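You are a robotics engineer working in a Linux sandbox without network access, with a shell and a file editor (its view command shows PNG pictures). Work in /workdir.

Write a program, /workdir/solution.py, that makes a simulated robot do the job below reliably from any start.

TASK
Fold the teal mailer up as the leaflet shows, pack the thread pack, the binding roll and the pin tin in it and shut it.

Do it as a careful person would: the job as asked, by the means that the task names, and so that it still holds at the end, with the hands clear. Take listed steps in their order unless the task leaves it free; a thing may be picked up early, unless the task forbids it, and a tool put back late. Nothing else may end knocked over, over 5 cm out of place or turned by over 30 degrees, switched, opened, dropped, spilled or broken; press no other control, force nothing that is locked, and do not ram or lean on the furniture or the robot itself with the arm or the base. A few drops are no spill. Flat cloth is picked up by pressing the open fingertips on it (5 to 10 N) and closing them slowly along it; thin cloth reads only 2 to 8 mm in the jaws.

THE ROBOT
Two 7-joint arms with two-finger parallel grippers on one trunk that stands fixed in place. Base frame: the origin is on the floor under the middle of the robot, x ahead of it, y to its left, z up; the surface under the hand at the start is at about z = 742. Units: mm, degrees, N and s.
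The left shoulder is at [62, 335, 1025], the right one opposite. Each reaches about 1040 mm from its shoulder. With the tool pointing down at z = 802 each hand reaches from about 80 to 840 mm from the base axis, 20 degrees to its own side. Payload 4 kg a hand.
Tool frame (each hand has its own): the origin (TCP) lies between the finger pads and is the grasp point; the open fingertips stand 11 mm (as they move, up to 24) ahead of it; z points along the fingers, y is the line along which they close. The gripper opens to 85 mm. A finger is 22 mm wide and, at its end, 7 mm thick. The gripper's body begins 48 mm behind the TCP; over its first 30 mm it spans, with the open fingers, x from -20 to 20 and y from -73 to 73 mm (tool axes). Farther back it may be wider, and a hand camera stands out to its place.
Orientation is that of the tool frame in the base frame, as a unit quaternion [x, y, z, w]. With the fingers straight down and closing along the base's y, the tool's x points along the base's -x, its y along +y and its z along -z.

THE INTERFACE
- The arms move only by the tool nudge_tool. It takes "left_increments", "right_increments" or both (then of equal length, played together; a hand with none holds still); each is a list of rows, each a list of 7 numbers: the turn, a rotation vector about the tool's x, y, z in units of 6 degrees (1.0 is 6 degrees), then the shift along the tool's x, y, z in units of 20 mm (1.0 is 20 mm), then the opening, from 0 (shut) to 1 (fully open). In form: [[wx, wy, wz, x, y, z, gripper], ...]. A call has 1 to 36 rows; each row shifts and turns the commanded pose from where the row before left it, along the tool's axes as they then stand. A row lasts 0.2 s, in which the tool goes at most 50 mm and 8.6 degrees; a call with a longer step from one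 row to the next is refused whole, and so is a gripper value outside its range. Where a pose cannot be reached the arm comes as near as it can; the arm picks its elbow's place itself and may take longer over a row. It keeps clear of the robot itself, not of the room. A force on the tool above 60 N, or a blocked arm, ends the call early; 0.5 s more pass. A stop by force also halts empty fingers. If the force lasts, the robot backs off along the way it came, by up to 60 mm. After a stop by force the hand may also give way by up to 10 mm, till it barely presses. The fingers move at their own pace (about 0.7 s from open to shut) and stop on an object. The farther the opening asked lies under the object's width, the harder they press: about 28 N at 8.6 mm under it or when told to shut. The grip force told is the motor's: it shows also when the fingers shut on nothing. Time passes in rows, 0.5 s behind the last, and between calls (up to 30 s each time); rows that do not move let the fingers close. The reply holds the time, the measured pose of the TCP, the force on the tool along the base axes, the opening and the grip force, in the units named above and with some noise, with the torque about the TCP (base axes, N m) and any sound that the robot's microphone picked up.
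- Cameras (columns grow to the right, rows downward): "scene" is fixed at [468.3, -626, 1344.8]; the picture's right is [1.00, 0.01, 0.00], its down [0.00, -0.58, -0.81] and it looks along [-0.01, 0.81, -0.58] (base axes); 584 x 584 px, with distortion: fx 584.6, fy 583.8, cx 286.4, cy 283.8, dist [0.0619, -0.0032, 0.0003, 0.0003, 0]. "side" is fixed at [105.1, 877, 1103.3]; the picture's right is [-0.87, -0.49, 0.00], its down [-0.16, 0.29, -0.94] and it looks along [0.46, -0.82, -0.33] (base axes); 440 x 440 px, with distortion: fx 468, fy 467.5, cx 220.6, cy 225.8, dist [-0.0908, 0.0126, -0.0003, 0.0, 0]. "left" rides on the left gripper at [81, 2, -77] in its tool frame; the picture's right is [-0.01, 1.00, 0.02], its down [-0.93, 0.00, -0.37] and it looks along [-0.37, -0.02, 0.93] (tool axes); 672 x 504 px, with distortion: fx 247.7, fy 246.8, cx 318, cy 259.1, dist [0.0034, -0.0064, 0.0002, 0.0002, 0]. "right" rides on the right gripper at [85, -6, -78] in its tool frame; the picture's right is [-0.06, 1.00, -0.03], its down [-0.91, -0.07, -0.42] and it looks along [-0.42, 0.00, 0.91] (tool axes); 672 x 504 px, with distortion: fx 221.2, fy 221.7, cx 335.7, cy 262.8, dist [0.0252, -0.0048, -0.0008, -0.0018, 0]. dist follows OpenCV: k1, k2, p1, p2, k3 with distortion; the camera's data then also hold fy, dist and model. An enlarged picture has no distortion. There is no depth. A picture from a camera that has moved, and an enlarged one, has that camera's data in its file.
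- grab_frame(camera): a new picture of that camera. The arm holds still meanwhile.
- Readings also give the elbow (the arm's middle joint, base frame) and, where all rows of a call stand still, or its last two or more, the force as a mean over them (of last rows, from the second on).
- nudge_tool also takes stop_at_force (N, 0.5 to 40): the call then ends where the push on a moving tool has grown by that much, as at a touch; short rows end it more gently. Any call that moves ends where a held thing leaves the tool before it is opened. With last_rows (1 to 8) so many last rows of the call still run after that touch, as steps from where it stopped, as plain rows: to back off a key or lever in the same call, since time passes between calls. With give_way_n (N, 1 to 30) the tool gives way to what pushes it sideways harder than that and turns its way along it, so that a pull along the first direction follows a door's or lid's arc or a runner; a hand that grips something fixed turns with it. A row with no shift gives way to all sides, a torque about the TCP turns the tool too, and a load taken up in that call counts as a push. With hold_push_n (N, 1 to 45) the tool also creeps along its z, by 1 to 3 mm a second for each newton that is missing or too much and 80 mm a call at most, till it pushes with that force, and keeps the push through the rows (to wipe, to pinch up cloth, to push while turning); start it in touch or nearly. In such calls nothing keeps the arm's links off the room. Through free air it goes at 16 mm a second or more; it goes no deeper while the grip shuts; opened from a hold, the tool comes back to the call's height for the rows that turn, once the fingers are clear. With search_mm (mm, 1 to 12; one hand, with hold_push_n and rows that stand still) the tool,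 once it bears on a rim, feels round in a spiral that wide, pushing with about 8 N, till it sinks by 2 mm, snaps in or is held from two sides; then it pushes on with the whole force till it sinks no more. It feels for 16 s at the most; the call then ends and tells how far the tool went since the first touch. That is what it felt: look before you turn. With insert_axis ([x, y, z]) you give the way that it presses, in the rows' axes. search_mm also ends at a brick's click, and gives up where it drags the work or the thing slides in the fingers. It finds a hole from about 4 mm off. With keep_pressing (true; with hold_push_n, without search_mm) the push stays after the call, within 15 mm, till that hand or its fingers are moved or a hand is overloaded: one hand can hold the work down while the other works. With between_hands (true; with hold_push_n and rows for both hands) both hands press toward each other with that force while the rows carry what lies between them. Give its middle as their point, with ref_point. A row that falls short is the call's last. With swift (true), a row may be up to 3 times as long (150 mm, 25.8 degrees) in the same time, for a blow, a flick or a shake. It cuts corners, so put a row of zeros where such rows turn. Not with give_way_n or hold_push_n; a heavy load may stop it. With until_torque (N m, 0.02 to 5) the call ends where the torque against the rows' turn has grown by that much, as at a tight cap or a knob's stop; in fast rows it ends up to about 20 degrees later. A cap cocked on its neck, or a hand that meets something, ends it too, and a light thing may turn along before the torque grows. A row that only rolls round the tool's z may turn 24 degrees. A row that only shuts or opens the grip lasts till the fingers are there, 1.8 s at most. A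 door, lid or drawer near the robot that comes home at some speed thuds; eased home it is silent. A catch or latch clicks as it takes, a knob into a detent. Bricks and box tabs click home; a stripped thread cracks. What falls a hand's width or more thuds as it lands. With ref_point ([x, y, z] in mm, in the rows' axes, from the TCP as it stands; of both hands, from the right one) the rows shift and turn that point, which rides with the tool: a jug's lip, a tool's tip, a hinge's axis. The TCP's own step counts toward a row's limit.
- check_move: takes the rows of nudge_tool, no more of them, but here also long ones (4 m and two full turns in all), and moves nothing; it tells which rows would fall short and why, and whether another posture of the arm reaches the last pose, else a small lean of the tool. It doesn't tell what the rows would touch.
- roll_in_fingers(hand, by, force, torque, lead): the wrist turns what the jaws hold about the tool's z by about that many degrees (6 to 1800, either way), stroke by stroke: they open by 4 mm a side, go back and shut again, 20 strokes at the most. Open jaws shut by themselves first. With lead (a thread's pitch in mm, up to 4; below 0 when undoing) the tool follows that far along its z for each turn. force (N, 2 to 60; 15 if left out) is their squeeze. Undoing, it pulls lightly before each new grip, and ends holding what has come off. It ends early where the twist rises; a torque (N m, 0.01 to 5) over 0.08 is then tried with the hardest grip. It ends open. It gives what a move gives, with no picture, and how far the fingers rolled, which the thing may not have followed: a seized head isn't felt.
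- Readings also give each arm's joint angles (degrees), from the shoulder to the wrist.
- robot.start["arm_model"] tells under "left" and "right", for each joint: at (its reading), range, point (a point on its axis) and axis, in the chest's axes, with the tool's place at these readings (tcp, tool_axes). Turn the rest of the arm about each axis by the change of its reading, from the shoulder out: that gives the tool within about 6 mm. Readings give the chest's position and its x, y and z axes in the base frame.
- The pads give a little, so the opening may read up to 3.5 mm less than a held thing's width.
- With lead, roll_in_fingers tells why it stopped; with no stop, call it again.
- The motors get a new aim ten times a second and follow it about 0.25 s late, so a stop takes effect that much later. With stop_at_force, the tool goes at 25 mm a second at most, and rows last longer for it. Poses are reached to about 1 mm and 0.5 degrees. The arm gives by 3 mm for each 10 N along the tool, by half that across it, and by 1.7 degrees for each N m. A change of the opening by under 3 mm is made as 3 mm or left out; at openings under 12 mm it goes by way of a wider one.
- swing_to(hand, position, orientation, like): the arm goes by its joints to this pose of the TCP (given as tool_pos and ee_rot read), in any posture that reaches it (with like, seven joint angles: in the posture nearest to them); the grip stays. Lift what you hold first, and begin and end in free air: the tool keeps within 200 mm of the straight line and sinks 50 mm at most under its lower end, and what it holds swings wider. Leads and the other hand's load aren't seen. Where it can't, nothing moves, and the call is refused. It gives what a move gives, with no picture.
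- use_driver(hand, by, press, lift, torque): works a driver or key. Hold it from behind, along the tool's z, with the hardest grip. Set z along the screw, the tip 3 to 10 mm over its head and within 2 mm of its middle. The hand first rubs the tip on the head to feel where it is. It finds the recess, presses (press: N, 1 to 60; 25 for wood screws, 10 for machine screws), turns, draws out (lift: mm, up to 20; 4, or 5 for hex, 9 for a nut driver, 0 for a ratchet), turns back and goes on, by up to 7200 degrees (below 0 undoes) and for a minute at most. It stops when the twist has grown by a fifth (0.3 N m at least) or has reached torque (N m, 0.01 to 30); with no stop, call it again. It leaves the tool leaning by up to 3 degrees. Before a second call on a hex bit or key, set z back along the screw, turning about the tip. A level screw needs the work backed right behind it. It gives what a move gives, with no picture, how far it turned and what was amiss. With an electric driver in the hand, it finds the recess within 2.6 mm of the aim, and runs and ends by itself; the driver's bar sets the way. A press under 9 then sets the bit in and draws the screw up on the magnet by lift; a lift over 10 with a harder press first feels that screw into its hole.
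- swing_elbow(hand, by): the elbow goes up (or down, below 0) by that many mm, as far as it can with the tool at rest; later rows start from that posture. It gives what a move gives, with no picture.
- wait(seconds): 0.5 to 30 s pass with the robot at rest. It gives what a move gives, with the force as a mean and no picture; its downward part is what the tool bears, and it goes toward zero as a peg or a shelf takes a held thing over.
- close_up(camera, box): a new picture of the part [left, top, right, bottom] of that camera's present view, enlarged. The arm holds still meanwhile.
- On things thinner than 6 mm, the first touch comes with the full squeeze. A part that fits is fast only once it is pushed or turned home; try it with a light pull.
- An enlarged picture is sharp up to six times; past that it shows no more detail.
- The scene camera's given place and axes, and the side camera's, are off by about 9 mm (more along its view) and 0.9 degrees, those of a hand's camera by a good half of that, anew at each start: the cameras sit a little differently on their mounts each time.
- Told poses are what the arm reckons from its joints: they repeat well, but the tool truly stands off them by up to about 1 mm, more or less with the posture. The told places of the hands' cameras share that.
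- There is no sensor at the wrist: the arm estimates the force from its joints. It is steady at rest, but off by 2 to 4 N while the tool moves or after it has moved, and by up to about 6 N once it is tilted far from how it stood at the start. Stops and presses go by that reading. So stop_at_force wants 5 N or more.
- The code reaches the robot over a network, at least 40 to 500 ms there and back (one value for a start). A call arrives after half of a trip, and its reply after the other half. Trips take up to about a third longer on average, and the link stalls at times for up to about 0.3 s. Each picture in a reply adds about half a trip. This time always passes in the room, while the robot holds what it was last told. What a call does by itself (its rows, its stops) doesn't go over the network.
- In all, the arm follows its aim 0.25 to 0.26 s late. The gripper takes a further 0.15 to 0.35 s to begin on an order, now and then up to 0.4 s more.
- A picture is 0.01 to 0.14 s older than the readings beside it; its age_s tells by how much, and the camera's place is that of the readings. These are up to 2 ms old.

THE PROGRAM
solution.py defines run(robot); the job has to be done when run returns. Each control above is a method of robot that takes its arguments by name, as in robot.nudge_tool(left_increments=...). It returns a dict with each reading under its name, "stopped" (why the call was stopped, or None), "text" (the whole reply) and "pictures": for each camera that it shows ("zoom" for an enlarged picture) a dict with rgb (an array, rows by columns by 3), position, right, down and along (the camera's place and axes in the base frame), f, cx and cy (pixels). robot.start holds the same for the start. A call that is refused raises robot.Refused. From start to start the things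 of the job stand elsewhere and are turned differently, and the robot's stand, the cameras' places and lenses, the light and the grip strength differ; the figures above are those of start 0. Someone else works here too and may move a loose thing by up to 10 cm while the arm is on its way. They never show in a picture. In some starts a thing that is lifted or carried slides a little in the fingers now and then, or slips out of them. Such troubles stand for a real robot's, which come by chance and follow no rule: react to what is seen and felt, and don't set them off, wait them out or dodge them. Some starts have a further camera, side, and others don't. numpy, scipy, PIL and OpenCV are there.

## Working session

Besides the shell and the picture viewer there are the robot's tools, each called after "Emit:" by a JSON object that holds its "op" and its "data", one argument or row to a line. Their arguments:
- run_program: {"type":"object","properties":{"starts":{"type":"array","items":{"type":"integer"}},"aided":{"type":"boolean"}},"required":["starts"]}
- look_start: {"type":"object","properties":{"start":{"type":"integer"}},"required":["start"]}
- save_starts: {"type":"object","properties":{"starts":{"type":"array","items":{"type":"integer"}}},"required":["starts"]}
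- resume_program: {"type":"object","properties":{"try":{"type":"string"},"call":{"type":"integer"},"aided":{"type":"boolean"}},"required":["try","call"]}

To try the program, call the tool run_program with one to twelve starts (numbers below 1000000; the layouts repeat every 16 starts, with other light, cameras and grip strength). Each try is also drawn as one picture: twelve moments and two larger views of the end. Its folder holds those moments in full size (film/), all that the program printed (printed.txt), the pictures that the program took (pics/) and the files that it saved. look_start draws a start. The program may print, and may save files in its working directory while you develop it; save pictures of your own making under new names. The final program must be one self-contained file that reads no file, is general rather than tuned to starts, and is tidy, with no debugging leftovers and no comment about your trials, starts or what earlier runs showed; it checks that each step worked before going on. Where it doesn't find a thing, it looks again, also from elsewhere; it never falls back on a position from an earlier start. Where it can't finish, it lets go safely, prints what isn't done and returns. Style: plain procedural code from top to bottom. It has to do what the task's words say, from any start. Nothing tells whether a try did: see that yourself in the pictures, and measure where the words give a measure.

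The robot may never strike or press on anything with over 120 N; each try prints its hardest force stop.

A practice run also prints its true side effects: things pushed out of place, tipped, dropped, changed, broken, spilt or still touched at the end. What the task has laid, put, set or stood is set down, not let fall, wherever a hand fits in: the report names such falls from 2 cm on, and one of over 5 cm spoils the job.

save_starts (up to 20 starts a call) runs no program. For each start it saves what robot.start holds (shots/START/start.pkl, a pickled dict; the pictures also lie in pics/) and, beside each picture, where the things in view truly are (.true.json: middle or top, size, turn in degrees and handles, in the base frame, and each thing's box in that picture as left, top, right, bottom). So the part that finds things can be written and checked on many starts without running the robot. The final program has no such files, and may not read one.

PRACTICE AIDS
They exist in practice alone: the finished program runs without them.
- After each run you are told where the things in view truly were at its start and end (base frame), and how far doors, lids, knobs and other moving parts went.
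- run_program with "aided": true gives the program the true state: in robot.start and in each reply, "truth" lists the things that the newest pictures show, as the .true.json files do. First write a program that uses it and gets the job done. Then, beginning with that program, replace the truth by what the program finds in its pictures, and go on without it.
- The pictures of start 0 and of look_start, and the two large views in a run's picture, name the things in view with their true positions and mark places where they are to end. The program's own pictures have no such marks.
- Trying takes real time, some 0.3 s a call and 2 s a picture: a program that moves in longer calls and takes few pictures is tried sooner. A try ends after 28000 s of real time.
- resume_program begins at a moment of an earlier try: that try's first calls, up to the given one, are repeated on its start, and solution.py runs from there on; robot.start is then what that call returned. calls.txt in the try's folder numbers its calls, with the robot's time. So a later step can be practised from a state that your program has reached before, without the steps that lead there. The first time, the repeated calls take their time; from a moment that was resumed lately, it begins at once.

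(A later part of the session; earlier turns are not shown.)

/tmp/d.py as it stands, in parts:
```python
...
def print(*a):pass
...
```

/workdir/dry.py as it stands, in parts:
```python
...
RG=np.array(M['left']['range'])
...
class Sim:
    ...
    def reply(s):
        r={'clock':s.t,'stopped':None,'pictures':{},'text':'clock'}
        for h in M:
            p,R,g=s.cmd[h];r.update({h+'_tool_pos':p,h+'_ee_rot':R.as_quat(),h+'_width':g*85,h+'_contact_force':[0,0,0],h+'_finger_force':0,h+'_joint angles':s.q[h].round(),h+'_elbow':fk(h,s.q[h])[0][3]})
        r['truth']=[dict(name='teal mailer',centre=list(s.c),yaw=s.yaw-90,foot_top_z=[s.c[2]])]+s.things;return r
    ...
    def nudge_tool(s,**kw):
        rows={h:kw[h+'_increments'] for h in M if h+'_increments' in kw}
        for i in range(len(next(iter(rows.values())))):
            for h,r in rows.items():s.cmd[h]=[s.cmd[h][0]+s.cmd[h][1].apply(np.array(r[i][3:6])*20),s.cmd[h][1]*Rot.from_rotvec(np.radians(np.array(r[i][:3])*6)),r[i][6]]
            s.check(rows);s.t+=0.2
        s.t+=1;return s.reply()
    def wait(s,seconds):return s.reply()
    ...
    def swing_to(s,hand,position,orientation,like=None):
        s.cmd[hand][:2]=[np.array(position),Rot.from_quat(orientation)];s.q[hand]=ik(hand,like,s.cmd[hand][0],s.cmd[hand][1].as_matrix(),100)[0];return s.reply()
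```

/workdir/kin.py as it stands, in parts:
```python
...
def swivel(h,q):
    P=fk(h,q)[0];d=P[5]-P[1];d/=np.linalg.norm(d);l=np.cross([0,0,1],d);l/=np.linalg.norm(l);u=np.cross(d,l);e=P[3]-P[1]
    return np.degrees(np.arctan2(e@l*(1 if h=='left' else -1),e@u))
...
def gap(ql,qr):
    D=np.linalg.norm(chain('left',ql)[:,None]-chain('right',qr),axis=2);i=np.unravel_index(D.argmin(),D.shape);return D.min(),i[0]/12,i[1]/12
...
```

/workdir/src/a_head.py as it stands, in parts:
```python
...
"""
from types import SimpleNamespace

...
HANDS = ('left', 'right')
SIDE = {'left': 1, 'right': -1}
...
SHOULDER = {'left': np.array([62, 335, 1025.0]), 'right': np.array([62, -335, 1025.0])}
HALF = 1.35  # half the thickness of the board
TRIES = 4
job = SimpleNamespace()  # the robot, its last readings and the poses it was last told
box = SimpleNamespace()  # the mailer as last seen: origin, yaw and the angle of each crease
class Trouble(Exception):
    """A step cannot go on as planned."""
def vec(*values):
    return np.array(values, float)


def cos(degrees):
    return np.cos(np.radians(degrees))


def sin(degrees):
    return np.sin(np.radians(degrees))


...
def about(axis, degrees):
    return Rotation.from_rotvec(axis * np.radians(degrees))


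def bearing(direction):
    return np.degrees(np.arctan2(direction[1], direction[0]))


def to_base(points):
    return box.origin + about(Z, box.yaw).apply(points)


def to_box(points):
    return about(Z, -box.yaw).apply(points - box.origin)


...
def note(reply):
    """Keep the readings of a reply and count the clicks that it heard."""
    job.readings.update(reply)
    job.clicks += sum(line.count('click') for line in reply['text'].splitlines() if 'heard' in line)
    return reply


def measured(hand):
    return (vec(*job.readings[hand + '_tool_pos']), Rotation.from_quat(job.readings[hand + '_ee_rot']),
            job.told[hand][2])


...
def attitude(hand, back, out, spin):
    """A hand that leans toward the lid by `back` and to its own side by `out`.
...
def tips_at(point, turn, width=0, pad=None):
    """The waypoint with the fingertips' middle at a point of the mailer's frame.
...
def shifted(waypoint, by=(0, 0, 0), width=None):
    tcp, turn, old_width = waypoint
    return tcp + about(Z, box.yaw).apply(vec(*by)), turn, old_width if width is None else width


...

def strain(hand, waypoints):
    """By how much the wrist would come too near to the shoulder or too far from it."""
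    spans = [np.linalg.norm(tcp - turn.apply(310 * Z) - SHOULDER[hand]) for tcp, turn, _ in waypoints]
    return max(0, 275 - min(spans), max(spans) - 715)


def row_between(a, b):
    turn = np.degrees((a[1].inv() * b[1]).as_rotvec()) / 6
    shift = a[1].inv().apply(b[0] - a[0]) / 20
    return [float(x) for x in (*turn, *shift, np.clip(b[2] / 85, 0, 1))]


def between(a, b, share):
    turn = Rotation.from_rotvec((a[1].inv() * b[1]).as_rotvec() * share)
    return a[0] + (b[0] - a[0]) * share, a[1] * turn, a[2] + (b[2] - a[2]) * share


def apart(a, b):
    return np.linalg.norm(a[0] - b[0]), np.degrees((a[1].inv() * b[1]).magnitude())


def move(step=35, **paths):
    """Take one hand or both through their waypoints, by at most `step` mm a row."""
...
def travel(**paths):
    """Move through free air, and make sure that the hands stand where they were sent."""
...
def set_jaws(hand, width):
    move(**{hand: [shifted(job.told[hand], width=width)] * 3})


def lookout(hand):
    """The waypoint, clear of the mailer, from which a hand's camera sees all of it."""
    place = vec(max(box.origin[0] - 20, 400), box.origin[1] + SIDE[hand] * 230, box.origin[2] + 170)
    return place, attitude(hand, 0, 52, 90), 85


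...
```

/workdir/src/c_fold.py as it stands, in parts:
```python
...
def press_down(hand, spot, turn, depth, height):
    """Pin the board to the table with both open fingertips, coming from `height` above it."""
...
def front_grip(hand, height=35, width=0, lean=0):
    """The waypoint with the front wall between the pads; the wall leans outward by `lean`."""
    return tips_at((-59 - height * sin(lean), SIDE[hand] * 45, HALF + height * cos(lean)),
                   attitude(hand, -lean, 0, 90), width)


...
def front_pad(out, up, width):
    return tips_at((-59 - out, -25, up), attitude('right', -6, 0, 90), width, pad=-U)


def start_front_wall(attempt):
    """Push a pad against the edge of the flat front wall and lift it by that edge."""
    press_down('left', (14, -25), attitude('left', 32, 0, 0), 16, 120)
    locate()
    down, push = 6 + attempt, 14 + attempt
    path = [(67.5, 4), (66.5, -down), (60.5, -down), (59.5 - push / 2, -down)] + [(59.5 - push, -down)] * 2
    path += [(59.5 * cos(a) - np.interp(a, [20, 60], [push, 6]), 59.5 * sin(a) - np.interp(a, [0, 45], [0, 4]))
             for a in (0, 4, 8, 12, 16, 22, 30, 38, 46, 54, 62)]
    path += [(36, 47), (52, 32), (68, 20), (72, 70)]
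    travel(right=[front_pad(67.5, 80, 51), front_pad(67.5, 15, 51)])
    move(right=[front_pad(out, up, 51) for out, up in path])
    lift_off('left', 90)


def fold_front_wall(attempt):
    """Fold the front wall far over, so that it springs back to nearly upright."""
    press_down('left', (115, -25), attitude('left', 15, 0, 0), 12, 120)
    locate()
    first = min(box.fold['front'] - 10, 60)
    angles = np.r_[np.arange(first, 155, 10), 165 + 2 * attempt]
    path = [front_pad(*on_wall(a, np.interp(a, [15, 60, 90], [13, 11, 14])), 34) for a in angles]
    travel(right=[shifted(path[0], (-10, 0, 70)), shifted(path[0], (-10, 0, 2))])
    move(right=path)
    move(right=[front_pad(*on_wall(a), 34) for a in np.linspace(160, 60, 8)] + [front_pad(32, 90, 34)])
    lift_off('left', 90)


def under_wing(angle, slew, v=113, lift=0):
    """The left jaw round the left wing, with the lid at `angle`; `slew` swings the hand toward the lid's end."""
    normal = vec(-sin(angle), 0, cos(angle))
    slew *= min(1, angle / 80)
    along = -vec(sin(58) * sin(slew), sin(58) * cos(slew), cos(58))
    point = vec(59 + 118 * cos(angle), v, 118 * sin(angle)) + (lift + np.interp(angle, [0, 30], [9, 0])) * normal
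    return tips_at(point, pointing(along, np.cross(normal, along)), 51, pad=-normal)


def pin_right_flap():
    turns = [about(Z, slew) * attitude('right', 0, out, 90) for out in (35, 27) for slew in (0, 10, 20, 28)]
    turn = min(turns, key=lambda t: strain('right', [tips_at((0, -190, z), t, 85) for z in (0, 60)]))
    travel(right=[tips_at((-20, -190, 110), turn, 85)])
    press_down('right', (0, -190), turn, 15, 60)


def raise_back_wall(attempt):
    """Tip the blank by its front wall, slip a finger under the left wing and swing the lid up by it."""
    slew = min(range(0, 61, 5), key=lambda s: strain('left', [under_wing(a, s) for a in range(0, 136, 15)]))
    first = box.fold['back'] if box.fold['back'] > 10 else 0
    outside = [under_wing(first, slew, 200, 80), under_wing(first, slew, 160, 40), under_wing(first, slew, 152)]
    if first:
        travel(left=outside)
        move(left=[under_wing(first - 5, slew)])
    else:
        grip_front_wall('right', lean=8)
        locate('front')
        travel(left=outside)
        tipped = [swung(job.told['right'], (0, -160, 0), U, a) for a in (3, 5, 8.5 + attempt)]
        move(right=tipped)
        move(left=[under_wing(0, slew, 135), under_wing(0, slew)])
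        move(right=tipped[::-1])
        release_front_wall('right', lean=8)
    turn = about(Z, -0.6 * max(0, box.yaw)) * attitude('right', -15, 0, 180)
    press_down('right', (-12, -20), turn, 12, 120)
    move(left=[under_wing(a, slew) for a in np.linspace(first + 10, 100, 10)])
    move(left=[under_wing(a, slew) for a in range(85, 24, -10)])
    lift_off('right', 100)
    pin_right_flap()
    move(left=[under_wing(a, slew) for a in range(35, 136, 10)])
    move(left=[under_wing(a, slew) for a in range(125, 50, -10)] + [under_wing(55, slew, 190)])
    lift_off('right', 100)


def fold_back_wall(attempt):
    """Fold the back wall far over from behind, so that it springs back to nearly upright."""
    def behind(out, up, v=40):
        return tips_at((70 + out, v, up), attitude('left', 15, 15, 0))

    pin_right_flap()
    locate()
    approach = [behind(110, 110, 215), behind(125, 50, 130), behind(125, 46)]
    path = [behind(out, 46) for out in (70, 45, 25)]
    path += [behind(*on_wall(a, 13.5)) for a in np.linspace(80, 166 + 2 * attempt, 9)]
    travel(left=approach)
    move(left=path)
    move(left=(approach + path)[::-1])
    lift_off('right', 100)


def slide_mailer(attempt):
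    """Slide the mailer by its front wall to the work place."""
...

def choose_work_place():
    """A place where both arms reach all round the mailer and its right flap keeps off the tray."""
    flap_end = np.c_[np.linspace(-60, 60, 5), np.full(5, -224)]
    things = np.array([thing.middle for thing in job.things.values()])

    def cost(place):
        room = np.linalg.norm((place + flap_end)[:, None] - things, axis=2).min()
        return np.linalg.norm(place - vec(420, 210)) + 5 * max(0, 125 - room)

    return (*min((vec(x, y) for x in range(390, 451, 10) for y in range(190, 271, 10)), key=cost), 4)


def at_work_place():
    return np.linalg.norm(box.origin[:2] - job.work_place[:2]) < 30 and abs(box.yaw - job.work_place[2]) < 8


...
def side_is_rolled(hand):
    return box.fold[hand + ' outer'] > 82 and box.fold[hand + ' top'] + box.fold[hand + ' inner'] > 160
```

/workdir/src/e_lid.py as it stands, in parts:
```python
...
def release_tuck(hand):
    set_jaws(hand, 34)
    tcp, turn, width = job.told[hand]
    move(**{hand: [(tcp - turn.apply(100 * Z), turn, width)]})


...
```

View /workdir/pics/a.jpg

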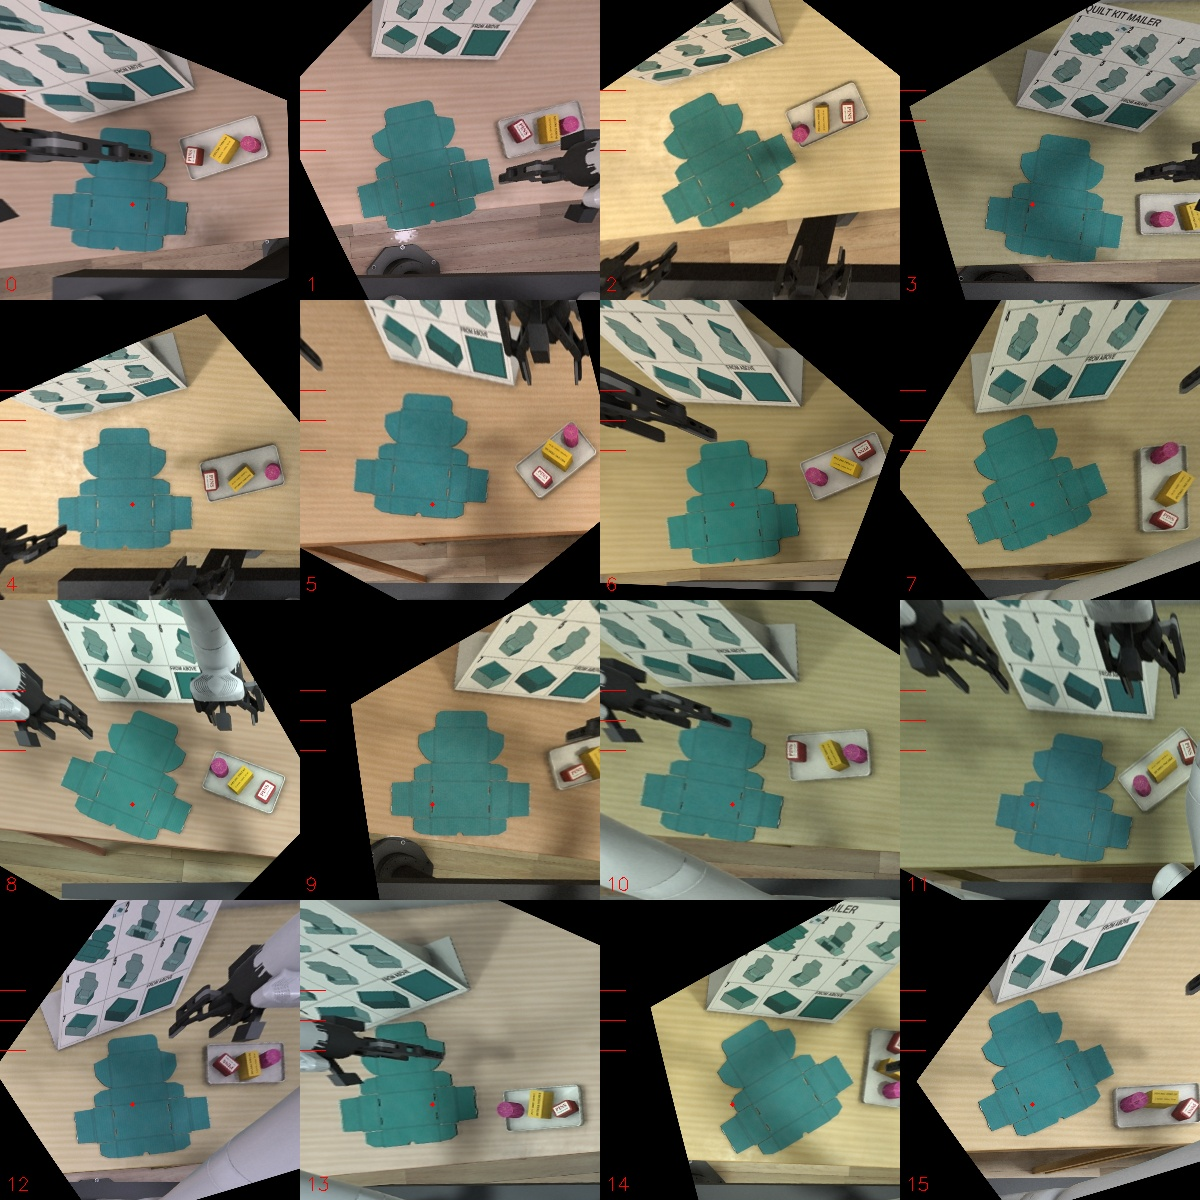

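```bash
cd /workdir && python3 - <<'E'
import re
a=open('src/a_head.py').read()
a=a.replace('''def strain(hand, waypoints):
    """By how much the wrist would come too near to the shoulder or too far from it."""
    spans = [np.linalg.norm(tcp - turn.apply(310 * Z) - SHOULDER[hand]) for tcp, turn, _ in waypoints]
    return max(0, 275 - min(spans), max(spans) - 715)
''','''def strain(hand, waypoints):
    """By how much the wrist would come too near to the shoulder or too far from it."""
    spans = [np.linalg.norm(tcp - turn.apply(310 * Z) - SHOULDER[hand]) for tcp, turn, _ in waypoints]
    return max(0, 275 - min(spans), max(spans) - 710)


def easiest(hand, options, path_of):
    """The first of the options whose path strains the arm least."""
    return min(options, key=lambda option: strain(hand, path_of(option)))


def lean_to_reach(hand, point):
    return easiest(hand, range(0, 31, 3), lambda out: [tips_at(point, attitude(hand, 0, out, 0))])
''')
open('src/a_head.py','w').write(a)
c=open('src/c_fold.py').read()
c=c.replace('''                   attitude(hand, -lean, 0, 90), width)''','''                   attitude(hand, -lean, lean_to_reach(hand, (-110, SIDE[hand] * 45, 105)), 90), width)''')
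c=c.replace('''    return tips_at((-59 - out, -25, up), attitude('right', -6, 0, 90), width, pad=-U)
''','''    lean = lean_to_reach('right', (-160, -35, 80))
    return tips_at((-59 - out, -35, up + 11 * sin(lean)), attitude('right', -6, lean, 90), width, pad=-U)


def leaning_away(lean):
    """The left hand leaning toward the lid, swung so that its arm passes by the right wrist."""
    slew = max(0, bearing(box.origin - SHOULDER['left']) + 28 - box.yaw)
    return about(Z, slew) * attitude('left', lean, 0, 0)
''')
c=c.replace("press_down('left', (14, -25), attitude('left', 32, 0, 0), 16, 120)","press_down('left', (14, -20), leaning_away(32), 16, 120)")
c=c.replace("press_down('left', (115, -25), attitude('left', 15, 0, 0), 12, 120)","press_down('left', (120, -10), leaning_away(25), 14, 120)")
c=c.replace('''    """The left jaw round the left wing, with the lid at `angle`; `slew` swings the hand toward the lid's end."""
    normal = vec(-sin(angle), 0, cos(angle))
    slew *= min(1, angle / 80)
''','''    """The left jaw round the left wing, with the lid at `angle`.

    `slews` swing the hand toward the lid's end: so far with the lid flat, and so far with it folded over.
    """
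    normal = vec(-sin(angle), 0, cos(angle))
    slew = np.interp(angle, [20, 120], slews)
''').replace("def under_wing(angle, slew,","def under_wing(angle, slews,")
c=c.replace('''    slew = min(range(0, 61, 5), key=lambda s: strain('left', [under_wing(a, s) for a in range(0, 136, 15)]))
''','''    low = easiest('left', range(0, -41, -5), lambda s: [under_wing(0, (s, s), 165, 80)])
    slews = easiest('left', [(low, s) for s in range(0, 66, 5)], lambda s: [under_wing(a, s) for a in range(0, 136, 15)])
''')
c=re.sub(r'under_wing\(([^,()]+), slew\b',r'under_wing(\1, slews',c).replace("slews, 200, 80","slews, 165, 80").replace("slews, 190)","slews, 180)")
c=c.replace("attitude('right', -15, 0, 180)\n    press_down","attitude('right', -15, lean_to_reach('right', (-95, -20, 120)), 180)\n    press_down")
c=c.replace("turn = min(turns, key=lambda t: strain('right', [tips_at((0, -190, z), t, 85) for z in (0, 60)]))","turn = easiest('right', turns, lambda t: [tips_at((0, -190, z), t, 85) for z in (0, 60)])")
open('src/c_fold.py','w').write(c)
E
sed -i "s/10 if k=='gap' else 5)/10 if k=='gap' else -55)/" drun; ./drun; ./drun '[(420,210,4,742),(450,210,4,735),(450,260,4,751),(400,260,4,735),(400,200,4,751),(420,210,12,742),(420,210,-4,742)]'
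```

```text
(373, 242, 744, -3) sw[59, 19] t136
(460, 225, 751, 12) sw[55, 33] t136
(508, 198, 750, 28) sw[56, 42] t140
(364, 142, 748, -8) sw[60, 40] t135
(504, 264, 741, -5) sw[-140, 33] t137 start_front_wall(gap:5) fold_front_wall(gap:-15) fold_back_wall(l4:-192 l5:-192 l6:-192) slide_mailer(l4:-284 l5:-284 l6:-284)
(351, 244, 734, 6) sw[61, 19] t136
(410, 214, 743, 22) sw[60, 32] t137
(464, 245, 736, -23) sw[-12, 45] t137 start_front_wall(gap:-29) fold_front_wall(gap:-57) fold_back_wall(l4:-33)
(437, 127, 735, 0) sw[56, 43] t136
(362, 111, 751, -10) sw[59, 45] t135
(420, 277, 751, 5) sw[56, 18] t137
(429, 46, 751, 32) sw[59, 47] t141
(363, 132, 742, -30) sw[57, 36] t135 start_front_wall(gap:5) fold_front_wall(gap:-9)
(365, 46, 742, 32) sw[62, 48] t142
(363, 326, 742, -30) sw[58, 50] t139 start_front_wall(gap:-65 rtrunk:-59) fold_front_wall(gap:-86 rtrunk:-64) raise_back_wall(rtrunk:-72 gap:5)
(365, 241, 742, 32) sw[62, 27] t139
(513, 132, 742, -30) sw[160, 51] t137 start_front_wall(gap:-21) fold_front_wall(l4:-5 gap:-60) fold_back_wall(l3:-206 l4:-206 l5:8 l6:-206) slide_mailer(l3:-277 l4:-277 l6:-277)
(515, 46, 742, 32) sw[56, 48] t142
(513, 326, 742, -30) sw[-140, 40] t140 start_front_wall(gap:-12) fold_front_wall(gap:-52) raise_back_wall(l4:-6 l7:-7) fold_back_wall(l4:-166 l5:-166 l6:-166) slide_mailer(l4:-284 l5:-284 l6:-284)
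(515, 241, 742, 32) sw[56, 43] t140
(420, 210, 742, 0, (420, 210, 4)) sw[54, 44] t404 fold_earsl(l7:7) fold_earsr(r7:-0) fold_sider(r7:-0) fold_sidel(l7:-0) fold_tuck(r4:-25 r7:-25)
(420, 210, 735, 0, (450, 210, 4)) sw[56, 39] t404 fold_earsl(l7:6) fold_earsr(r7:-0) fold_sider(r7:-0) fold_sidel(l7:-0) fold_tuck(r4:-2 r7:-0)
(420, 210, 751, 0, (450, 260, 4)) sw[66, 120] t404 fold_earsl(l7:1) fold_earsr(r7:2) fold_sider(r7:-0) fold_sidel(l7:-0) fold_tuck(r7:-5) shut_lid(r7:-59) press_lid(r7:-53)
(420, 210, 735, 0, (400, 260, 4)) sw[66, 119] t403 fold_earsl(l7:2) fold_earsr(r7:-0) fold_sider(r7:-0) fold_sidel(l7:-0) fold_tuck(r4:-16 r7:-15) shut_lid(r7:-31) press_lid(r7:-23)
(420, 210, 751, 0, (400, 200, 4)) sw[50, 45] t403 fold_earsl(l7:10) fold_earsr(r7:-0) fold_sider(r7:-0) fold_sidel(l7:-0) fold_tuck(r4:-43 r7:-43)
(420, 210, 742, 0, (420, 210, 12)) sw[50, 45] t404 fold_earsr(r7:-0) fold_sider(r7:-0) fold_sidel(l7:4) fold_tuck(r4:3 r7:-0)
(420, 210, 742, 0, (420, 210, -4)) sw[66, -64] t403 fold_earsl(l7:1) fold_earsr(r7:-0) fold_sider(r7:-0) fold_sidel(l7:-0) fold_tuck(r2:-88 r4:-88 r5:-88 r6:-82 r7:-85 rtrunk:-127)
```

```bash
cd /workdir && python3 - <<'E'
s=open('dry.py').read()
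s=s.replace("        s.t+=1;return s.reply()","        import os,re\n        if os.environ.get('TR') and re.search(os.environ['TR'],s.stage):print(s.stage,*[f'{h[0]} sw{swivel(h,s.q[h]):.0f} {s.q[h].round().astype(int)}' for h in rows],'gap %.0f %.1f %.1f'%gap(*s.q.values()))\n        s.t+=1;return s.reply()")
open('dry.py','w').write(s)
E
python3 -c "
from dry import *;print(RG.T)"; TR='fold_earsr|fold_sider|wingl|tuck' ./drun '[(420,210,4,742)]' | grep -v "^fold_sider l\|^fold_earsr l" | awk 'NR%1==0' | cut -c1-100 | head -70
```

```text
[[-175. -126. -175.    2. -175. -117. -175.]
 [ 175.  126.  175.  145.  175.  117.  175.]]
fold_earsr r sw37 [ -5  61 -42  92  -6  22 175] gap 307 2.9 2.9
fold_earsr r sw49 [ -1  71 -52 102  -5   1 174] gap 180 2.9 2.9
fold_earsr r sw36 [-14  47 -51 115  -8  13 171] gap 282 2.8 2.9
fold_earsr r sw40 [ -6  56 -50 128 -10  -3 170] gap 258 2.9 2.9
fold_earsr r sw50 [ -1  71 -53 108  -7   2 174] gap 161 2.9 2.9
fold_earsr r sw36 [-13  49 -49 107  -9  27 170] gap 283 2.8 2.9
fold_sider r sw50 [-27  67 -55 115   6  12 175] gap 334 2.9 2.9
fold_sider r sw50 [-22  67 -55 115   5   9 173] gap 324 2.9 2.9
fold_sider r sw11 [ 44  49 -14  73  12  59 125] gap 144 2.8 2.9
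fold_sider r sw11 [ 44  52 -13  75  13  55 124] gap 188 2.9 2.8
fold_sider r sw11 [ 45  53 -13  75  13  53 124] gap 183 2.9 2.8
fold_sider r sw12 [ 41  51 -15  81  12  47 126] gap 198 2.9 2.8
fold_sider r sw11 [ 44  52 -13  77  13  52 124] gap 194 2.9 2.8
fold_sider r sw11 [ 44  54 -13  77  13  51 124] gap 194 2.9 2.8
fold_sider r sw11 [ 44  54 -13  77  13  51 124] gap 194 2.9 2.8
fold_sider r sw11 [ 44  54 -13  77  13  51 124] gap 194 2.9 2.8
fold_sider r sw11 [ 43  47 -14  73  12  61 125] gap 195 2.8 2.9
fold_sider r sw11 [ 44  48 -14  74  12  59 125] gap 194 2.8 2.9
fold_sider r sw11 [ 44  49 -14  75  12  57 125] gap 192 2.9 2.9
fold_sider r sw11 [ 44  50 -14  75  12  57 125] gap 192 2.9 2.9
fold_sider r sw11 [ 44  50 -13  75  12  57 125] gap 192 2.9 2.9
fold_sider r sw11 [ 43  46 -14  72  11  63 125] gap 195 2.8 2.9
fold_wingl r sw31 [ -8  46 -43  97 -53  38 115] gap 434 2.9 2.9
fold_wingl r sw34 [ -2  51 -44  96 -55  31 117] gap 382 2.9 2.9
fold_wingl r sw34 [ -3  51 -45  97 -56  30 119] gap 381 2.9 2.9
fold_wingl l sw56 [-67  67 -63  86   9  67 101] gap 350 2.9 2.9
fold_wingl l sw55 [-65  62 -65 107   6  47  95] gap 235 2.9 2.9
fold_wingl l sw55 [-64  62 -65 107   6  47  95] gap 231 2.9 2.9
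fold_wingl l sw55 [-64  62 -65 107   6  47  95] gap 231 2.9 2.9
fold_wingl l sw56 [-74  63 -66  97   7  63 101] gap 329 2.9 2.9
fold_wingl r sw34 [ -3  51 -45  97 -56  30 119] gap 329 2.9 2.9
fold_wingl r sw29 [-14  43 -43  99 -52  42 116] gap 425 2.9 2.9
fold_wingl l sw57 [-81  63 -67  95   8  74 107] r sw31 [-23  41 -49 123 -61  23 133] gap 523 0.0 2.9
fold_tuck l sw21 [ -9  60 -24  72   4  79 -11] gap 337 2.9 2.9
fold_tuck l sw21 [ -9  59 -24  75   4  77 -11] gap 332 2.9 2.9
fold_tuck r sw31 [ -8  46 -43  97 -53  38 115] gap 239 2.6 2.9
fold_tuck r sw33 [ -2  51 -44  96 -55  31 117] gap 187 2.6 2.9
fold_tuck r sw84 [ -7  96 -73 135  12 -63 162] gap 219 2.9 2.9
fold_tuck r sw84 [ -7  96 -73 135  12 -63 162] gap 219 2.9 2.9
fold_tuck r sw92 [-24 103 -76 145   9 -53 175] gap 294 2.9 2.9
fold_tuck l sw32 [-40  53 -40  70   8  83  47] gap 454 0.0 2.9
fold_tuck l sw55 [-81  63 -66  95   7  74 108] r sw32 [-24  42 -49 123 -60  23 132] gap 523 0.0 2.9
(420, 210, 742, 0, (420, 210, 4)) sw[54, 44] t404 fold_earsl(l7:7) fold_earsr(r7:-0) fold_sider(r7:-
```

```bash
cd /workdir && python3 - <<'E'
e=open('src/e_lid.py').read()
e=e.replace("    move(**{hand: [(tcp - turn.apply(100 * Z), turn, width)]})","    clear = tcp - turn.apply(55 * Z), turn, width\n    move(**{hand: [clear, shifted(clear, (0, SIDE[hand] * 15, 20))]})")
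open('src/e_lid.py','w').write(e)
E
W='[(420,210,4,742),(450,210,4,735),(450,260,4,751),(400,260,4,735),(400,200,4,751),(420,210,12,742),(420,210,-4,742),(440,230,10,742)]'; for s in "40 20" "30 5"; do set -- $s; SL=$1 SR=$2 ./drun "$W"; done;  TR='front_wall' ./drun 2>&1 | head -0; python3 - <<'E'
import subprocess,os
s=open('/workdir/drun').read()
if 'ONLY' not in s:
    s=s.replace("for s in Pool","if os.environ.get('ONLY'):LAY=[LAY[i] for i in eval(os.environ['ONLY']+',')]\nfor s in Pool");open('/workdir/drun','w').write(s)
E
ONLY=7 TR='front_wall|fold_back' ./drun | cut -c1-120
```

```text
(420, 210, 742, 0, (420, 210, 4)) sw[54, 138] t404 fold_earsl(l7:-0) fold_earsr(r7:-0) fold_sider(r7:-0) fold_sidel(l7:-0) fold_tuck(r4:-6 r7:-4) shut_lid(r7:-23) press_lid(r7:-15)
(420, 210, 735, 0, (450, 210, 4)) sw[56, 41] t404 fold_earsl(l7:-0) fold_earsr(r7:-0) fold_sider(r7:-0) fold_sidel(l7:-0) fold_tuck(r7:-0)
(420, 210, 751, 0, (450, 260, 4)) sw[66, 120] t404 fold_earsl(l7:-0) fold_earsr(r7:-0) fold_sider(r7:-0) fold_sidel(l7:-0) fold_tuck(r7:-5) shut_lid(r7:-59) press_lid(r7:-53)
(420, 210, 735, 0, (400, 260, 4)) sw[66, 119] t403 fold_earsl(l7:-0) fold_earsr(r7:-0) fold_sider(r7:-0) fold_sidel(l7:-0) fold_tuck(r4:1 r7:-0) shut_lid(r7:-31) press_lid(r7:-23)
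(420, 210, 751, 0, (400, 200, 4)) sw[50, 45] t403 fold_earsl(l7:-0) fold_earsr(r7:-0) fold_sider(r7:-0) fold_sidel(l7:-0) fold_tuck(r4:-24 r7:-24)
(420, 210, 742, 0, (420, 210, 12)) sw[46, 45] t405 fold_earsl(l7:2) fold_earsr(r7:-0) fold_sider(r7:-0) fold_sidel(l7:-0) fold_tuck(r7:-0)
(420, 210, 742, 0, (420, 210, -4)) sw[66, -64] t403 fold_earsl(l7:-0) fold_earsr(r7:-0) fold_sider(r7:-0) fold_sidel(l7:-0) fold_tuck(r2:-66 r4:-58 r5:-85 r7:-85 rtrunk:-127)
(420, 210, 742, 0, (440, 230, 10)) sw[51, 41] t405 fold_earsl(l7:-0) fold_earsr(r7:-0) fold_sider(r7:-0) fold_sidel(l7:-0) fold_tuck(r7:-0)
(420, 210, 742, 0, (420, 210, 4)) sw[54, 138] t404 fold_front_wall(gap:9) fold_earsl(l7:-0) fold_earsr(r7:-0) fold_sider(r7:-0) fold_sidel(l7:-0) fold_tuck(r4:-6 r7:-4) shut_lid(r7:-23) press_lid(r7:-15)
(420, 210, 735, 0, (450, 210, 4)) sw[56, 41] t404 fold_front_wall(gap:7) fold_earsl(l7:-0) fold_earsr(r7:-0) fold_sider(r7:-0) fold_sidel(l7:-0) fold_tuck(r7:-0)
(420, 210, 751, 0, (450, 260, 4)) sw[66, 120] t404 fold_earsl(l7:-0) fold_earsr(r7:-0) fold_sider(r7:-0) fold_sidel(l7:-0) fold_tuck(r7:-5) shut_lid(r7:-59) press_lid(r7:-53)
(420, 210, 735, 0, (400, 260, 4)) sw[66, 119] t403 fold_front_wall(gap:7) fold_earsl(l7:-0) fold_earsr(r7:-0) fold_sider(r7:-0) fold_sidel(l7:-0) fold_tuck(r4:1 r7:-0) shut_lid(r7:-31) press_lid(r7:-23)
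(420, 210, 751, 0, (400, 200, 4)) sw[50, 45] t403 fold_earsl(l7:-0) fold_earsr(r7:-0) fold_sider(r7:-0) fold_sidel(l7:-0) fold_tuck(r4:-24 r7:-24)
(420, 210, 742, 0, (420, 210, 12)) sw[46, 45] t405 fold_front_wall(gap:9) fold_earsl(l7:-0) fold_earsr(r7:-0) fold_sider(r7:-0) fold_sidel(l7:-0) fold_tuck(r7:-0)
(420, 210, 742, 0, (420, 210, -4)) sw[66, -64] t403 fold_front_wall(gap:9) fold_earsl(l7:-0) fold_earsr(r7:-0) fold_sider(r7:-0) fold_sidel(l7:-0) fold_tuck(r2:-66 r4:-58 r5:-85 r7:-85 rtrunk:-127)
(420, 210, 742, 0, (440, 230, 10)) sw[51, 41] t405 fold_front_wall(gap:9) fold_earsl(l7:-0) fold_earsr(r7:-0) fold_sider(r7:-0) fold_sidel(l7:-0) fold_tuck(r7:-0)
start_front_wall l sw15 [ -2  59 -16  77   1  74 -26] gap 278 2.8 2.9
start_front_wall l sw15 [ -2  62 -16  78   1  71 -26] gap 285 2.7 2.9
start_front_wall r sw-22 [ 76  63  26  55 -19  65  12] gap 110 0.6 1.9
start_front_wall r sw-22 [ 77  59  27  53 -18  71  11] gap 83 0.6 1.9
start_front_wall l sw15 [ -3  53 -17  77   0  80 -27] gap 105 0.6 1.9
start_front_wall l sw57 [-76  67 -65  83   9  81 108] r sw34 [-17  46 -48 114 -51  22 121] gap 523 2.9 2.9
fold_front_wall l sw15 [  3  66 -15  56   2  82 -29] gap 287 2.8 2.9
fold_front_wall l sw15 [  3  68 -15  57   3  79 -28] gap 294 2.8 2.9
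fold_front_wall r sw-23 [ 77  64  27  56 -20  65  12] gap 74 0.6 1.9
fold_front_wall r sw-23 [ 67  65  27  52 -20  66  20] gap 125 0.8 1.9
fold_front_wall r sw-23 [ 74  58  28  51 -19  74  14] gap 66 0.7 2.1
fold_front_wall l sw15 [  3  60 -16  55   2  88 -30] gap 73 0.7 1.9
fold_front_wall l sw58 [-76  67 -66  83  10  81 107] r sw26 [-12  42 -39 114 -62  28 130] gap 523 2.9 2.9
fold_back_wall r sw24 [ 15  36 -41 125 -51 -12  77] gap 435 0.0 2.8
fold_back_wall r sw38 [ 10  56 -46 125 -36 -28  75] gap 478 0.0 2.6
fold_back_wall r sw40 [ 10  61 -46 124 -33 -31  75] gap 484 0.0 2.5
fold_back_wall l sw-91 [ 19  84  93  28 -95 117  30] gap 308 0.8 2.4
fold_back_wall l sw-93 [ 37  87  95  85 -78 114  73] gap 189 0.9 2.2
fold_back_wall l sw-58 [ -5  78  79   2 -85 117  28] gap 429 0.5 2.6
fold_back_wall r sw27 [ 12  40 -42 123 -48 -13  79] gap 380 0.6 2.8
fold_back_wall l sw-12 [-35  49  18  84 -42  97 157] r sw44 [-23  53 -60 114 -23  16  96] gap 523 2.9 2.9
(464, 245, 736, -23) sw[-12, 45] t137 start_front_wall(gap:-29) fold_front_wall(gap:-57) fold_back_wall(l4:-33)
```

```bash
cd /workdir && python3 - <<'E'
a=open('src/a_head.py').read()
a=a.replace('''    """By how much the wrist would come too near to the shoulder or too far from it."""
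    spans = [np.linalg.norm(tcp - turn.apply(310 * Z) - SHOULDER[hand]) for tcp, turn, _ in waypoints]
    return max(0, 275 - min(spans), max(spans) - 710)''','''    """By how much the wrist would come too near to the shoulder, too far from it or too far across."""
    wrists = np.array([tcp - turn.apply(310 * Z) for tcp, turn, _ in waypoints])
    spans = np.linalg.norm(wrists - SHOULDER[hand], axis=1)
    return max(0, 275 - spans.min(), spans.max() - 710, np.max(-SIDE[hand] * wrists[:, 1]) - 175)''')
open('src/a_head.py','w').write(a)
c=open('src/c_fold.py').read()
c=c.replace('''def fold_back_wall(attempt):
    """Fold the back wall far over from behind, so that it springs back to nearly upright."""
    def behind(out, up, v=40):
        return tips_at((70 + out, v, up), attitude('left', 15, 15, 0))

''','''def behind(out, up, v=40):
    return tips_at((70 + out, v, up), attitude('left', 15, 15, 0))


def can_reach_behind():
    return at_work_place() or strain('left', [behind(110, 110, 215), behind(125, 50, 130)]) == 0


def fold_back_wall(attempt):
    """Fold the back wall far over from behind, so that it springs back to nearly upright."""
''')
i=c.index('def choose_work_place');j=c.index('def at_work_place')
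c=c[:i]+'''def choose_work_place(yaw=11):
    """A place where both arms reach all round the mailer and its right flap keeps off the tray.

    It lies within the depth of the flat blank, and so clear of the table's edge and of the leaflet.
    """
    depths = to_base([(u, side * v, 0) for u, v in ((-115, 130), (-55, 220), (282, 72)) for side in (1, -1)])[:, 0]
    flap_end = about(Z, yaw).apply([(u, -224, 0) for u in range(-60, 61, 30)])[:, :2]
    things = np.array([thing.middle[:2] for thing in job.things.values()])

    def cost(place):
        room = np.linalg.norm((place + flap_end)[:, None] - things, axis=2).min()
        outside = max(0, depths.min() + 65 - place[0], place[0] + 215 - depths.max())
        return np.linalg.norm(place - vec(430, 220)) + 5 * max(0, 125 - room) + 10 * outside

    return (*min((vec(x, y) for x in range(400, 461, 5) for y in range(200, 281, 5)), key=cost), yaw)


'''+c[j:]
c=c.replace("abs(box.yaw - job.work_place[2]) < 8","abs(box.yaw - job.work_place[2]) < 6").replace("job.work_place[:2]) < 30","job.work_place[:2]) < 25")
open('src/c_fold.py','w').write(c)
s=open('drun').read()
s=s.replace("(420,210,4)\n","(430,220,11)\n").replace("(fold_back_wall,(),{'back':75}),","(slide_if,(),{}),(fold_back_wall,(),{'back':75}),").replace("def one(L):","def slide_if(a):\n    if not can_reach_behind():slide_mailer(a)\ndef one(L):")
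s=s.replace("""    for h in HANDS:
        w=lookout(h);r.swing_to(h,w[0],w[1].as_quat(),like(h,w,SW[h]));job.told[h]=w
""","""    def reset():
      for h in HANDS:
        w=lookout(h);r.swing_to(h,w[0],w[1].as_quat(),like(h,w,SW[h]));job.told[h]=w
""").replace("r.stage=f.__name__","reset();r.stage=f.__name__")
open('drun','w').write(s)
E
W='[(430,220,11,742),(455,210,11,735),(450,270,11,751),(405,270,11,735),(405,200,11,751),(430,220,17,742),(420,210,5,742)]'; for s in "60 50" ; do set -- $s; SL=$1 SR=$2 ./drun "$W";SL=$1 SR=$2 ./drun; done
```

```text
(420, 210, 742, 0, (430, 220, 11)) sw[60, 48] t406 fold_sidel(l7:5)
(420, 210, 735, 0, (455, 210, 11)) sw[60, 48] t406 fold_sidel(l7:5)
(420, 210, 751, 0, (450, 270, 11)) sw[60, 48] t406 fold_earsl(l7:6) fold_sidel(l7:-0)
(420, 210, 735, 0, (405, 270, 11)) sw[60, 48] t405 fold_earsl(l7:7) fold_sidel(l7:-0)
(420, 210, 751, 0, (405, 200, 11)) sw[60, 48] t405 fold_sidel(l7:8) fold_tuck(r4:2)
(420, 210, 742, 0, (430, 220, 17)) sw[60, 48] t406 fold_sidel(l7:9)
(420, 210, 742, 0, (420, 210, 5)) sw[60, 48] t405 fold_sidel(l7:2) fold_tuck(r4:-2)
(373, 242, 744, -3) sw[60, 46] t138
(460, 225, 751, 12) sw[60, 50] t137
(508, 198, 750, 28) sw[59, 52] t141
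(364, 142, 748, -8) sw[61, 48] t136
(504, 264, 741, -5) sw[60, 49] t148
(351, 244, 734, 6) sw[60, 47] t137
(410, 214, 743, 22) sw[60, 49] t138
(464, 245, 736, -23) sw[60, 49] t148
(437, 127, 735, 0) sw[61, 50] t137
(362, 111, 751, -10) sw[62, 50] t136
(420, 277, 751, 5) sw[59, 47] t137
(429, 46, 751, 32) sw[63, 52] t142
(363, 132, 742, -30) sw[61, 47] t137 fold_front_wall(gap:8) raise_back_wall(r4:3) fold_back_wall(r4:3)
(365, 46, 742, 32) sw[63, 52] t143
(363, 326, 742, -30) sw[59, 30] t141 start_front_wall(rtrunk:-117) fold_front_wall(gap:-3 rtrunk:-119) raise_back_wall(rtrunk:-128) slide_mailer(rtrunk:-115)
(365, 241, 742, 32) sw[60, 49] t140
(513, 132, 742, -30) sw[60, 49] t148 start_front_wall(gap:1) fold_front_wall(l4:-5 gap:-47)
(515, 46, 742, 32) sw[62, 53] t143
(513, 326, 742, -30) sw[60, 49] t152 raise_back_wall(l4:-6 l7:-7)
(515, 241, 742, 32) sw[59, 52] t141
```

```bash
cd /workdir && python3 - <<'E'
a=open('src/a_head.py').read()
i=a.index('def lookout(hand)')
a=a[:i]+'''def feel_toward(hand, waypoint, force):
    """Go slowly to a waypoint, or till the hand meets something; tells how far short it stopped."""
    count = int(np.clip(apart(job.told[hand], waypoint)[0] / 5, 1, 36))
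    poses = [between(job.told[hand], waypoint, k / count) for k in range(count + 1)]
    rows = [row_between(a, b) for a, b in zip(poses, poses[1:])]
    reply = note(job.robot.nudge_tool(stop_at_force=force, **{hand + '_increments': rows}))
    job.told[hand] = measured(hand) if reply['stopped'] else waypoint
    return apart(job.told[hand], waypoint)[0]


def lookout(hand, away=230, height=170, out=52, spin=90):
    """A waypoint, clear of the mailer, from which a hand's camera sees all of it."""
    place = vec(max(box.origin[0] - 20, 400), box.origin[1] + SIDE[hand] * away, box.origin[2] + height)
    return place, attitude(hand, 0, out, spin), 85


def clear_hands():
    travel(**{hand: [lookout(hand)] for hand in HANDS})


def take_posture():
    """Swing both arms, high over the table, into a posture with the elbows out and the wrists unwound."""
    waiting = list(HANDS)
    for away in (260, 300, 360):
        for hand in tuple(waiting):
            tcp, turn, _ = lookout(hand, away, 310)
            with suppress(job.robot.Refused):
                reply = note(job.robot.swing_to(hand=hand, position=tcp.tolist(),
                                                orientation=turn.as_quat().tolist(), like=POSTURE[hand]))
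                job.told[hand] = measured(hand)
                if not reply['stopped']:
                    waiting.remove(hand)
    clear_hands()


def let_go():
    """Set down what is carried, open the hands and draw them back and up."""
    if job.carrying:
        feel_toward('right', shifted(job.told['right'], -110 * Z), 6)
        job.carrying = False
    for hand in sorted(HANDS, key=push_on):  # a hand that pins the board down goes last
        job.told[hand] = tcp, turn, width = measured(hand)
        back = tcp - turn.apply(70 * Z), turn, min(85, width + 20)
        for path in ([(tcp, *back[1:])] * 3, [back], [shifted(back, max(0, 250 - to_box(back[0])[2]) * Z)]):
            with suppress(Trouble):
                move(**{hand: path})


'''
a=a.replace("from types import","from contextlib import suppress\nfrom functools import partial\nfrom types import")
a=a.replace("HALF = 1.35","POSTURE = {'left': [-82, 53, -58, 96, 22, 76, 97], 'right': [-55, 42, -68, 118, -50, 24, 120]}\nHALF = 1.35")
open('src/a_head.py','w').write(a)
E
cat > src/d_pack.py <<'E'
# ---------------------------------------------------------------- packing

def over_table(x, y, height, spin=170):
    return vec(x, y, box.origin[2] + height), attitude('right', 0, 0, spin), 85


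def beside_box(spin, width, height=95):
    """The waypoint by which the right hand passes the open lid."""
    return tips_at((-15, -245, height), attitude('right', 0, 0, spin), width)


def search_table(names):
    """Look over the table, from one place after another, till all these things are seen."""
    missing = set(names)
    for x, y in ((470, -170), (400, -300), (580, -150), (400, -40)):
        travel(right=[over_table(x, y, 250, 160)])
        view = take_view('right')
        missing -= {name for name in missing if find_thing(name, [view])}
        if not missing:
            return
    raise Trouble('not to be seen: ' + ', '.join(sorted(missing)))


def look_into_box():
    """Note which things lie in the box, and where."""
    views = []
    for v in (30, -30):
        travel(right=[tips_at((0, v, 115), attitude('right', -6, 0, 180), 85)])
        views.append(take_view('right'))
    job.packed = {name for name in THINGS if find_thing(name, views, near=to_base(15 * Z), radius=95)}


def grasp(name, width, above=0):
    """The waypoint with a thing between the pads across its width, and the hand's spin there."""
    thing = job.things[name]
    away = bearing(thing.middle - SHOULDER['right'])
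    facing = away + (100 if name == 'binding roll' else 15 + (thing.yaw - away - 15) % 180)
    point = to_box(thing.middle) + thing.size[2] / 2 * Z
    point[2] -= np.clip(point[2] - 14, 9, 14)
    upright = about(Z, facing - box.yaw) * attitude('right', THINGS[name].lean, 0, 0)
    turns = [about(about(Z, away - box.yaw).apply(V), -lean) * upright for lean in range(0, 25, 3)]
    turn = easiest('right', turns, lambda t: [tips_at(point + 60 * Z, t)])
    return tips_at(point + above * Z, turn, width), facing - box.yaw, point[2]


def holds_thing():
    return job.readings['right_finger_force'] > 5 and job.readings['right_width'] > 12


def pick_up(name, attempt):
    """Measure a thing from close by, look once more that it is still there, and take it."""
    for _ in range(TRIES):
        seen = job.things[name].middle
        hover = grasp(name, 85, 75)[0]
        aside = hover[0] + hover[1].apply((-35, 0, -25)), hover[1] * about(Z, 0), 85
        views = []
        for waypoint in (aside, hover):
            travel(right=[waypoint])
            views.append(take_view('right'))
        if not find_thing(name, views, near=seen, radius=160):
            raise Trouble(f'the {name} is no longer where it was')
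        width = job.things[name].size[1]
        opening = min(85, width + 11 + 3 * attempt)
        travel(right=[grasp(name, opening, 35)[0]])
        if still_there(name, take_view('right')):
            break
    if feel_toward('right', grasp(name, opening)[0], 9) > 5:
        raise Trouble(f'a finger met something beside the {name}')
    for squeeze in (5, 8.5, 12):
        move(right=[grasp(name, width - squeeze)[0]] * 3)
        if job.readings['right_finger_force'] > 12:
            job.carrying = True
            return
    raise Trouble(f'the {name} is not in the jaws')


def berth(name):
    """Where a thing goes: the pack along the left wall, the tin along the right wall, the roll between them."""
    side = THINGS[name].side
    if side:
        return vec(4, side * (74 - job.things[name].size[1] / 2))
    edges = [to_box(job.things[other].middle)[1] - THINGS[other].side * job.things[other].size[1] / 2
             for other in THINGS if other != name]
    return vec(-8, np.mean(edges))


def is_packed(name):
    if name not in job.packed:
        return False
    thing = job.things[name]
    corners = to_box(thing_corners(name, thing))
    return (abs(to_box(thing.middle)[1] - berth(name)[1]) < job.leeway and corners[:, 2].max() < 56
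            and corners[:, 0].min() > -45 - job.leeway)


def pack(name, attempt):
    """Carry a thing from where it lies to its place in the box and set it down."""
    job.leeway = 6 + 8 * attempt
    if name in job.packed:
        travel(right=[beside_box(180, 85)])
    else:
        search_table([name])
    pick_up(name, attempt)
    side, width = THINGS[name].side, job.told['right'][2]
    _, first_spin, height = grasp(name, width)
    spin = 180 if side else 90
    turn = attitude('right', -THINGS[name].lean, 10 * side, spin)  # tilted so that the knuckles clear the wall
    height += abs(side) * job.things[name].size[1] / 2 * sin(10) - 1.5
    way = [shifted(job.told['right'], 20 * Z), grasp(name, width, 70)[0]]
    if name not in job.packed:
        way += [beside_box((first_spin + spin) / 2, width), beside_box(spin, width)]
    travel(right=way + [tips_at((*berth(name), height + 75), turn, width)])
    job.carrying = holds_thing()
    if job.carrying:
        feel_toward('right', tips_at((*berth(name), height), turn, width), 8)
        set_jaws('right', job.readings['right_width'] + 7)
        job.carrying = False
        tcp, turn, width = job.told['right']
        move(right=[(tcp - turn.apply(up * Z), turn, width) for up in (15, 80)])
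    look_into_box()
    travel(right=[beside_box(180, 85, 130)])


E
cat > src/f_main.py <<'E'
# ---------------------------------------------------------------- the job

def survey():
    """Find the flat blank, trim the hands' cameras on it, and find the things to pack."""
    box.origin, box.yaw, box.fold = vec(430, 190, 742), 0, dict.fromkeys(CREASES, 0.0)
    take_posture()
    find_blank()
    views = []
    for pose in ((160, 150, 10, 0), (160, 150, 10, 85), (160, 150, 10, 165), (230, 130, 55, 90)):
        travel(**{hand: [lookout(hand, *pose)] for hand in HANDS})
        views += [take_view(hand) for hand in HANDS]
    calibrate(views)
    search_table(THINGS)
    job.work_place = choose_work_place()
    clear_hands()
    locate()


def steps():
    """The steps in the leaflet's order: name, action, the creases it moves, and the test that it is done."""
    def stands(name, angle):
        return lambda: box.fold[name] > angle

    yield 'lift the front wall', start_front_wall, ['front'], stands('front', 17)
    yield 'fold the front wall', fold_front_wall, ['front'], stands('front', 67)
    yield 'lift the back wall', raise_back_wall, ['back'], stands('back', 48)
    yield 'bring the mailer within reach', slide_mailer, ['front'], can_reach_behind
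    yield 'fold the back wall', fold_back_wall, ['back'], stands('back', 69)
    yield 'bring the mailer to the work place', slide_mailer, ['front'], at_work_place
    for hand in HANDS:
        ears = [hand + ' back ear', hand + ' front ear']
        yield f'fold the {hand} ears', partial(fold_ears, hand), ears, lambda: all(map(ear_is_in, ears))
    for hand in HANDS[::-1]:
        yield (f'fold the {hand} side', partial(fold_side, hand), ['front', 'back', hand + ' side'],
               lambda: side_is_rolled(hand) and job.latched[hand])
    for name in THINGS:
        yield f'pack the {name}', partial(pack, name), [], partial(is_packed, name)
    for hand in HANDS[::-1]:
        yield f'fold the {hand} wing', partial(fold_wing, hand), [hand + ' wing'], partial(wing_is_in, hand)
    yield 'fold the tuck flap', fold_tuck, ['lid', 'tuck'], stands('tuck', 40)
    yield 'shut the lid', shut_lid, ['lid', 'tuck'], stands('lid', 78)
    yield 'press the lid home', press_lid, ['lid'], lambda: job.lid_pressed and box.fold['lid'] > 86


def carry_out(action, moved, is_done):
    for attempt in range(TRIES):
        if is_done():
            return
        try:
            action(attempt)
            clear_hands()
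        except Trouble as trouble:
            print('Trying again:', trouble)
            let_go()
            take_posture()
        locate(*moved)
    if not is_done():
        raise Trouble(f'it did not hold after {TRIES} tries')


def run(robot):
    job.robot, job.readings, job.clicks = robot, dict(robot.start), 0
    job.told = {hand: (None, None, 85) for hand in HANDS}
    job.told = {hand: measured(hand) for hand in HANDS}
    job.trim = {hand: np.zeros(6) for hand in HANDS}
    job.latched = dict.fromkeys(HANDS, False)
    job.things, job.packed, job.carrying = {}, set(), False
    job.pinch, job.lid_pressed = 15.5, False
    to_do = [name for name, *_ in steps()]
    try:
        survey()
        for name, *step in steps():
            carry_out(*step)
            to_do.remove(name)
    except (Trouble, robot.Refused) as trouble:
        with suppress(robot.Refused):
            let_go()
        print(f'Stopped: {trouble}. Not done: {", ".join(to_do)}.')
    else:
        print('The mailer is folded, packed and shut.')
E
python3 - <<'E'
import os
os.chdir('/workdir')
src=open('drun').read().split('SW=')[0]
exec(src)
box.origin=vec(430,190,742);box.yaw=0
for h,s in (('left',60),('right',50)):
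    q=like(h,lookout(h),s);print(h,q.round())
    for k in np.linspace(0,1,10):
        w=between(lookout(h),lookout(h,260,310),k);q=ik(h,q,w[0],w[1].as_matrix())[0]
    print(q.round(),swivel(h,q))
E
```

```text
left [-80.  65. -70.  96.  10.  72. 102.]
[-82.  55. -78.  83.   2.  90.  98.] 60.300594552981664
right [-35.  54. -67. 122.  -9.  15.  85.]
[-50.  39. -81. 112. -15.  39.  79.] 45.55593664058733
```

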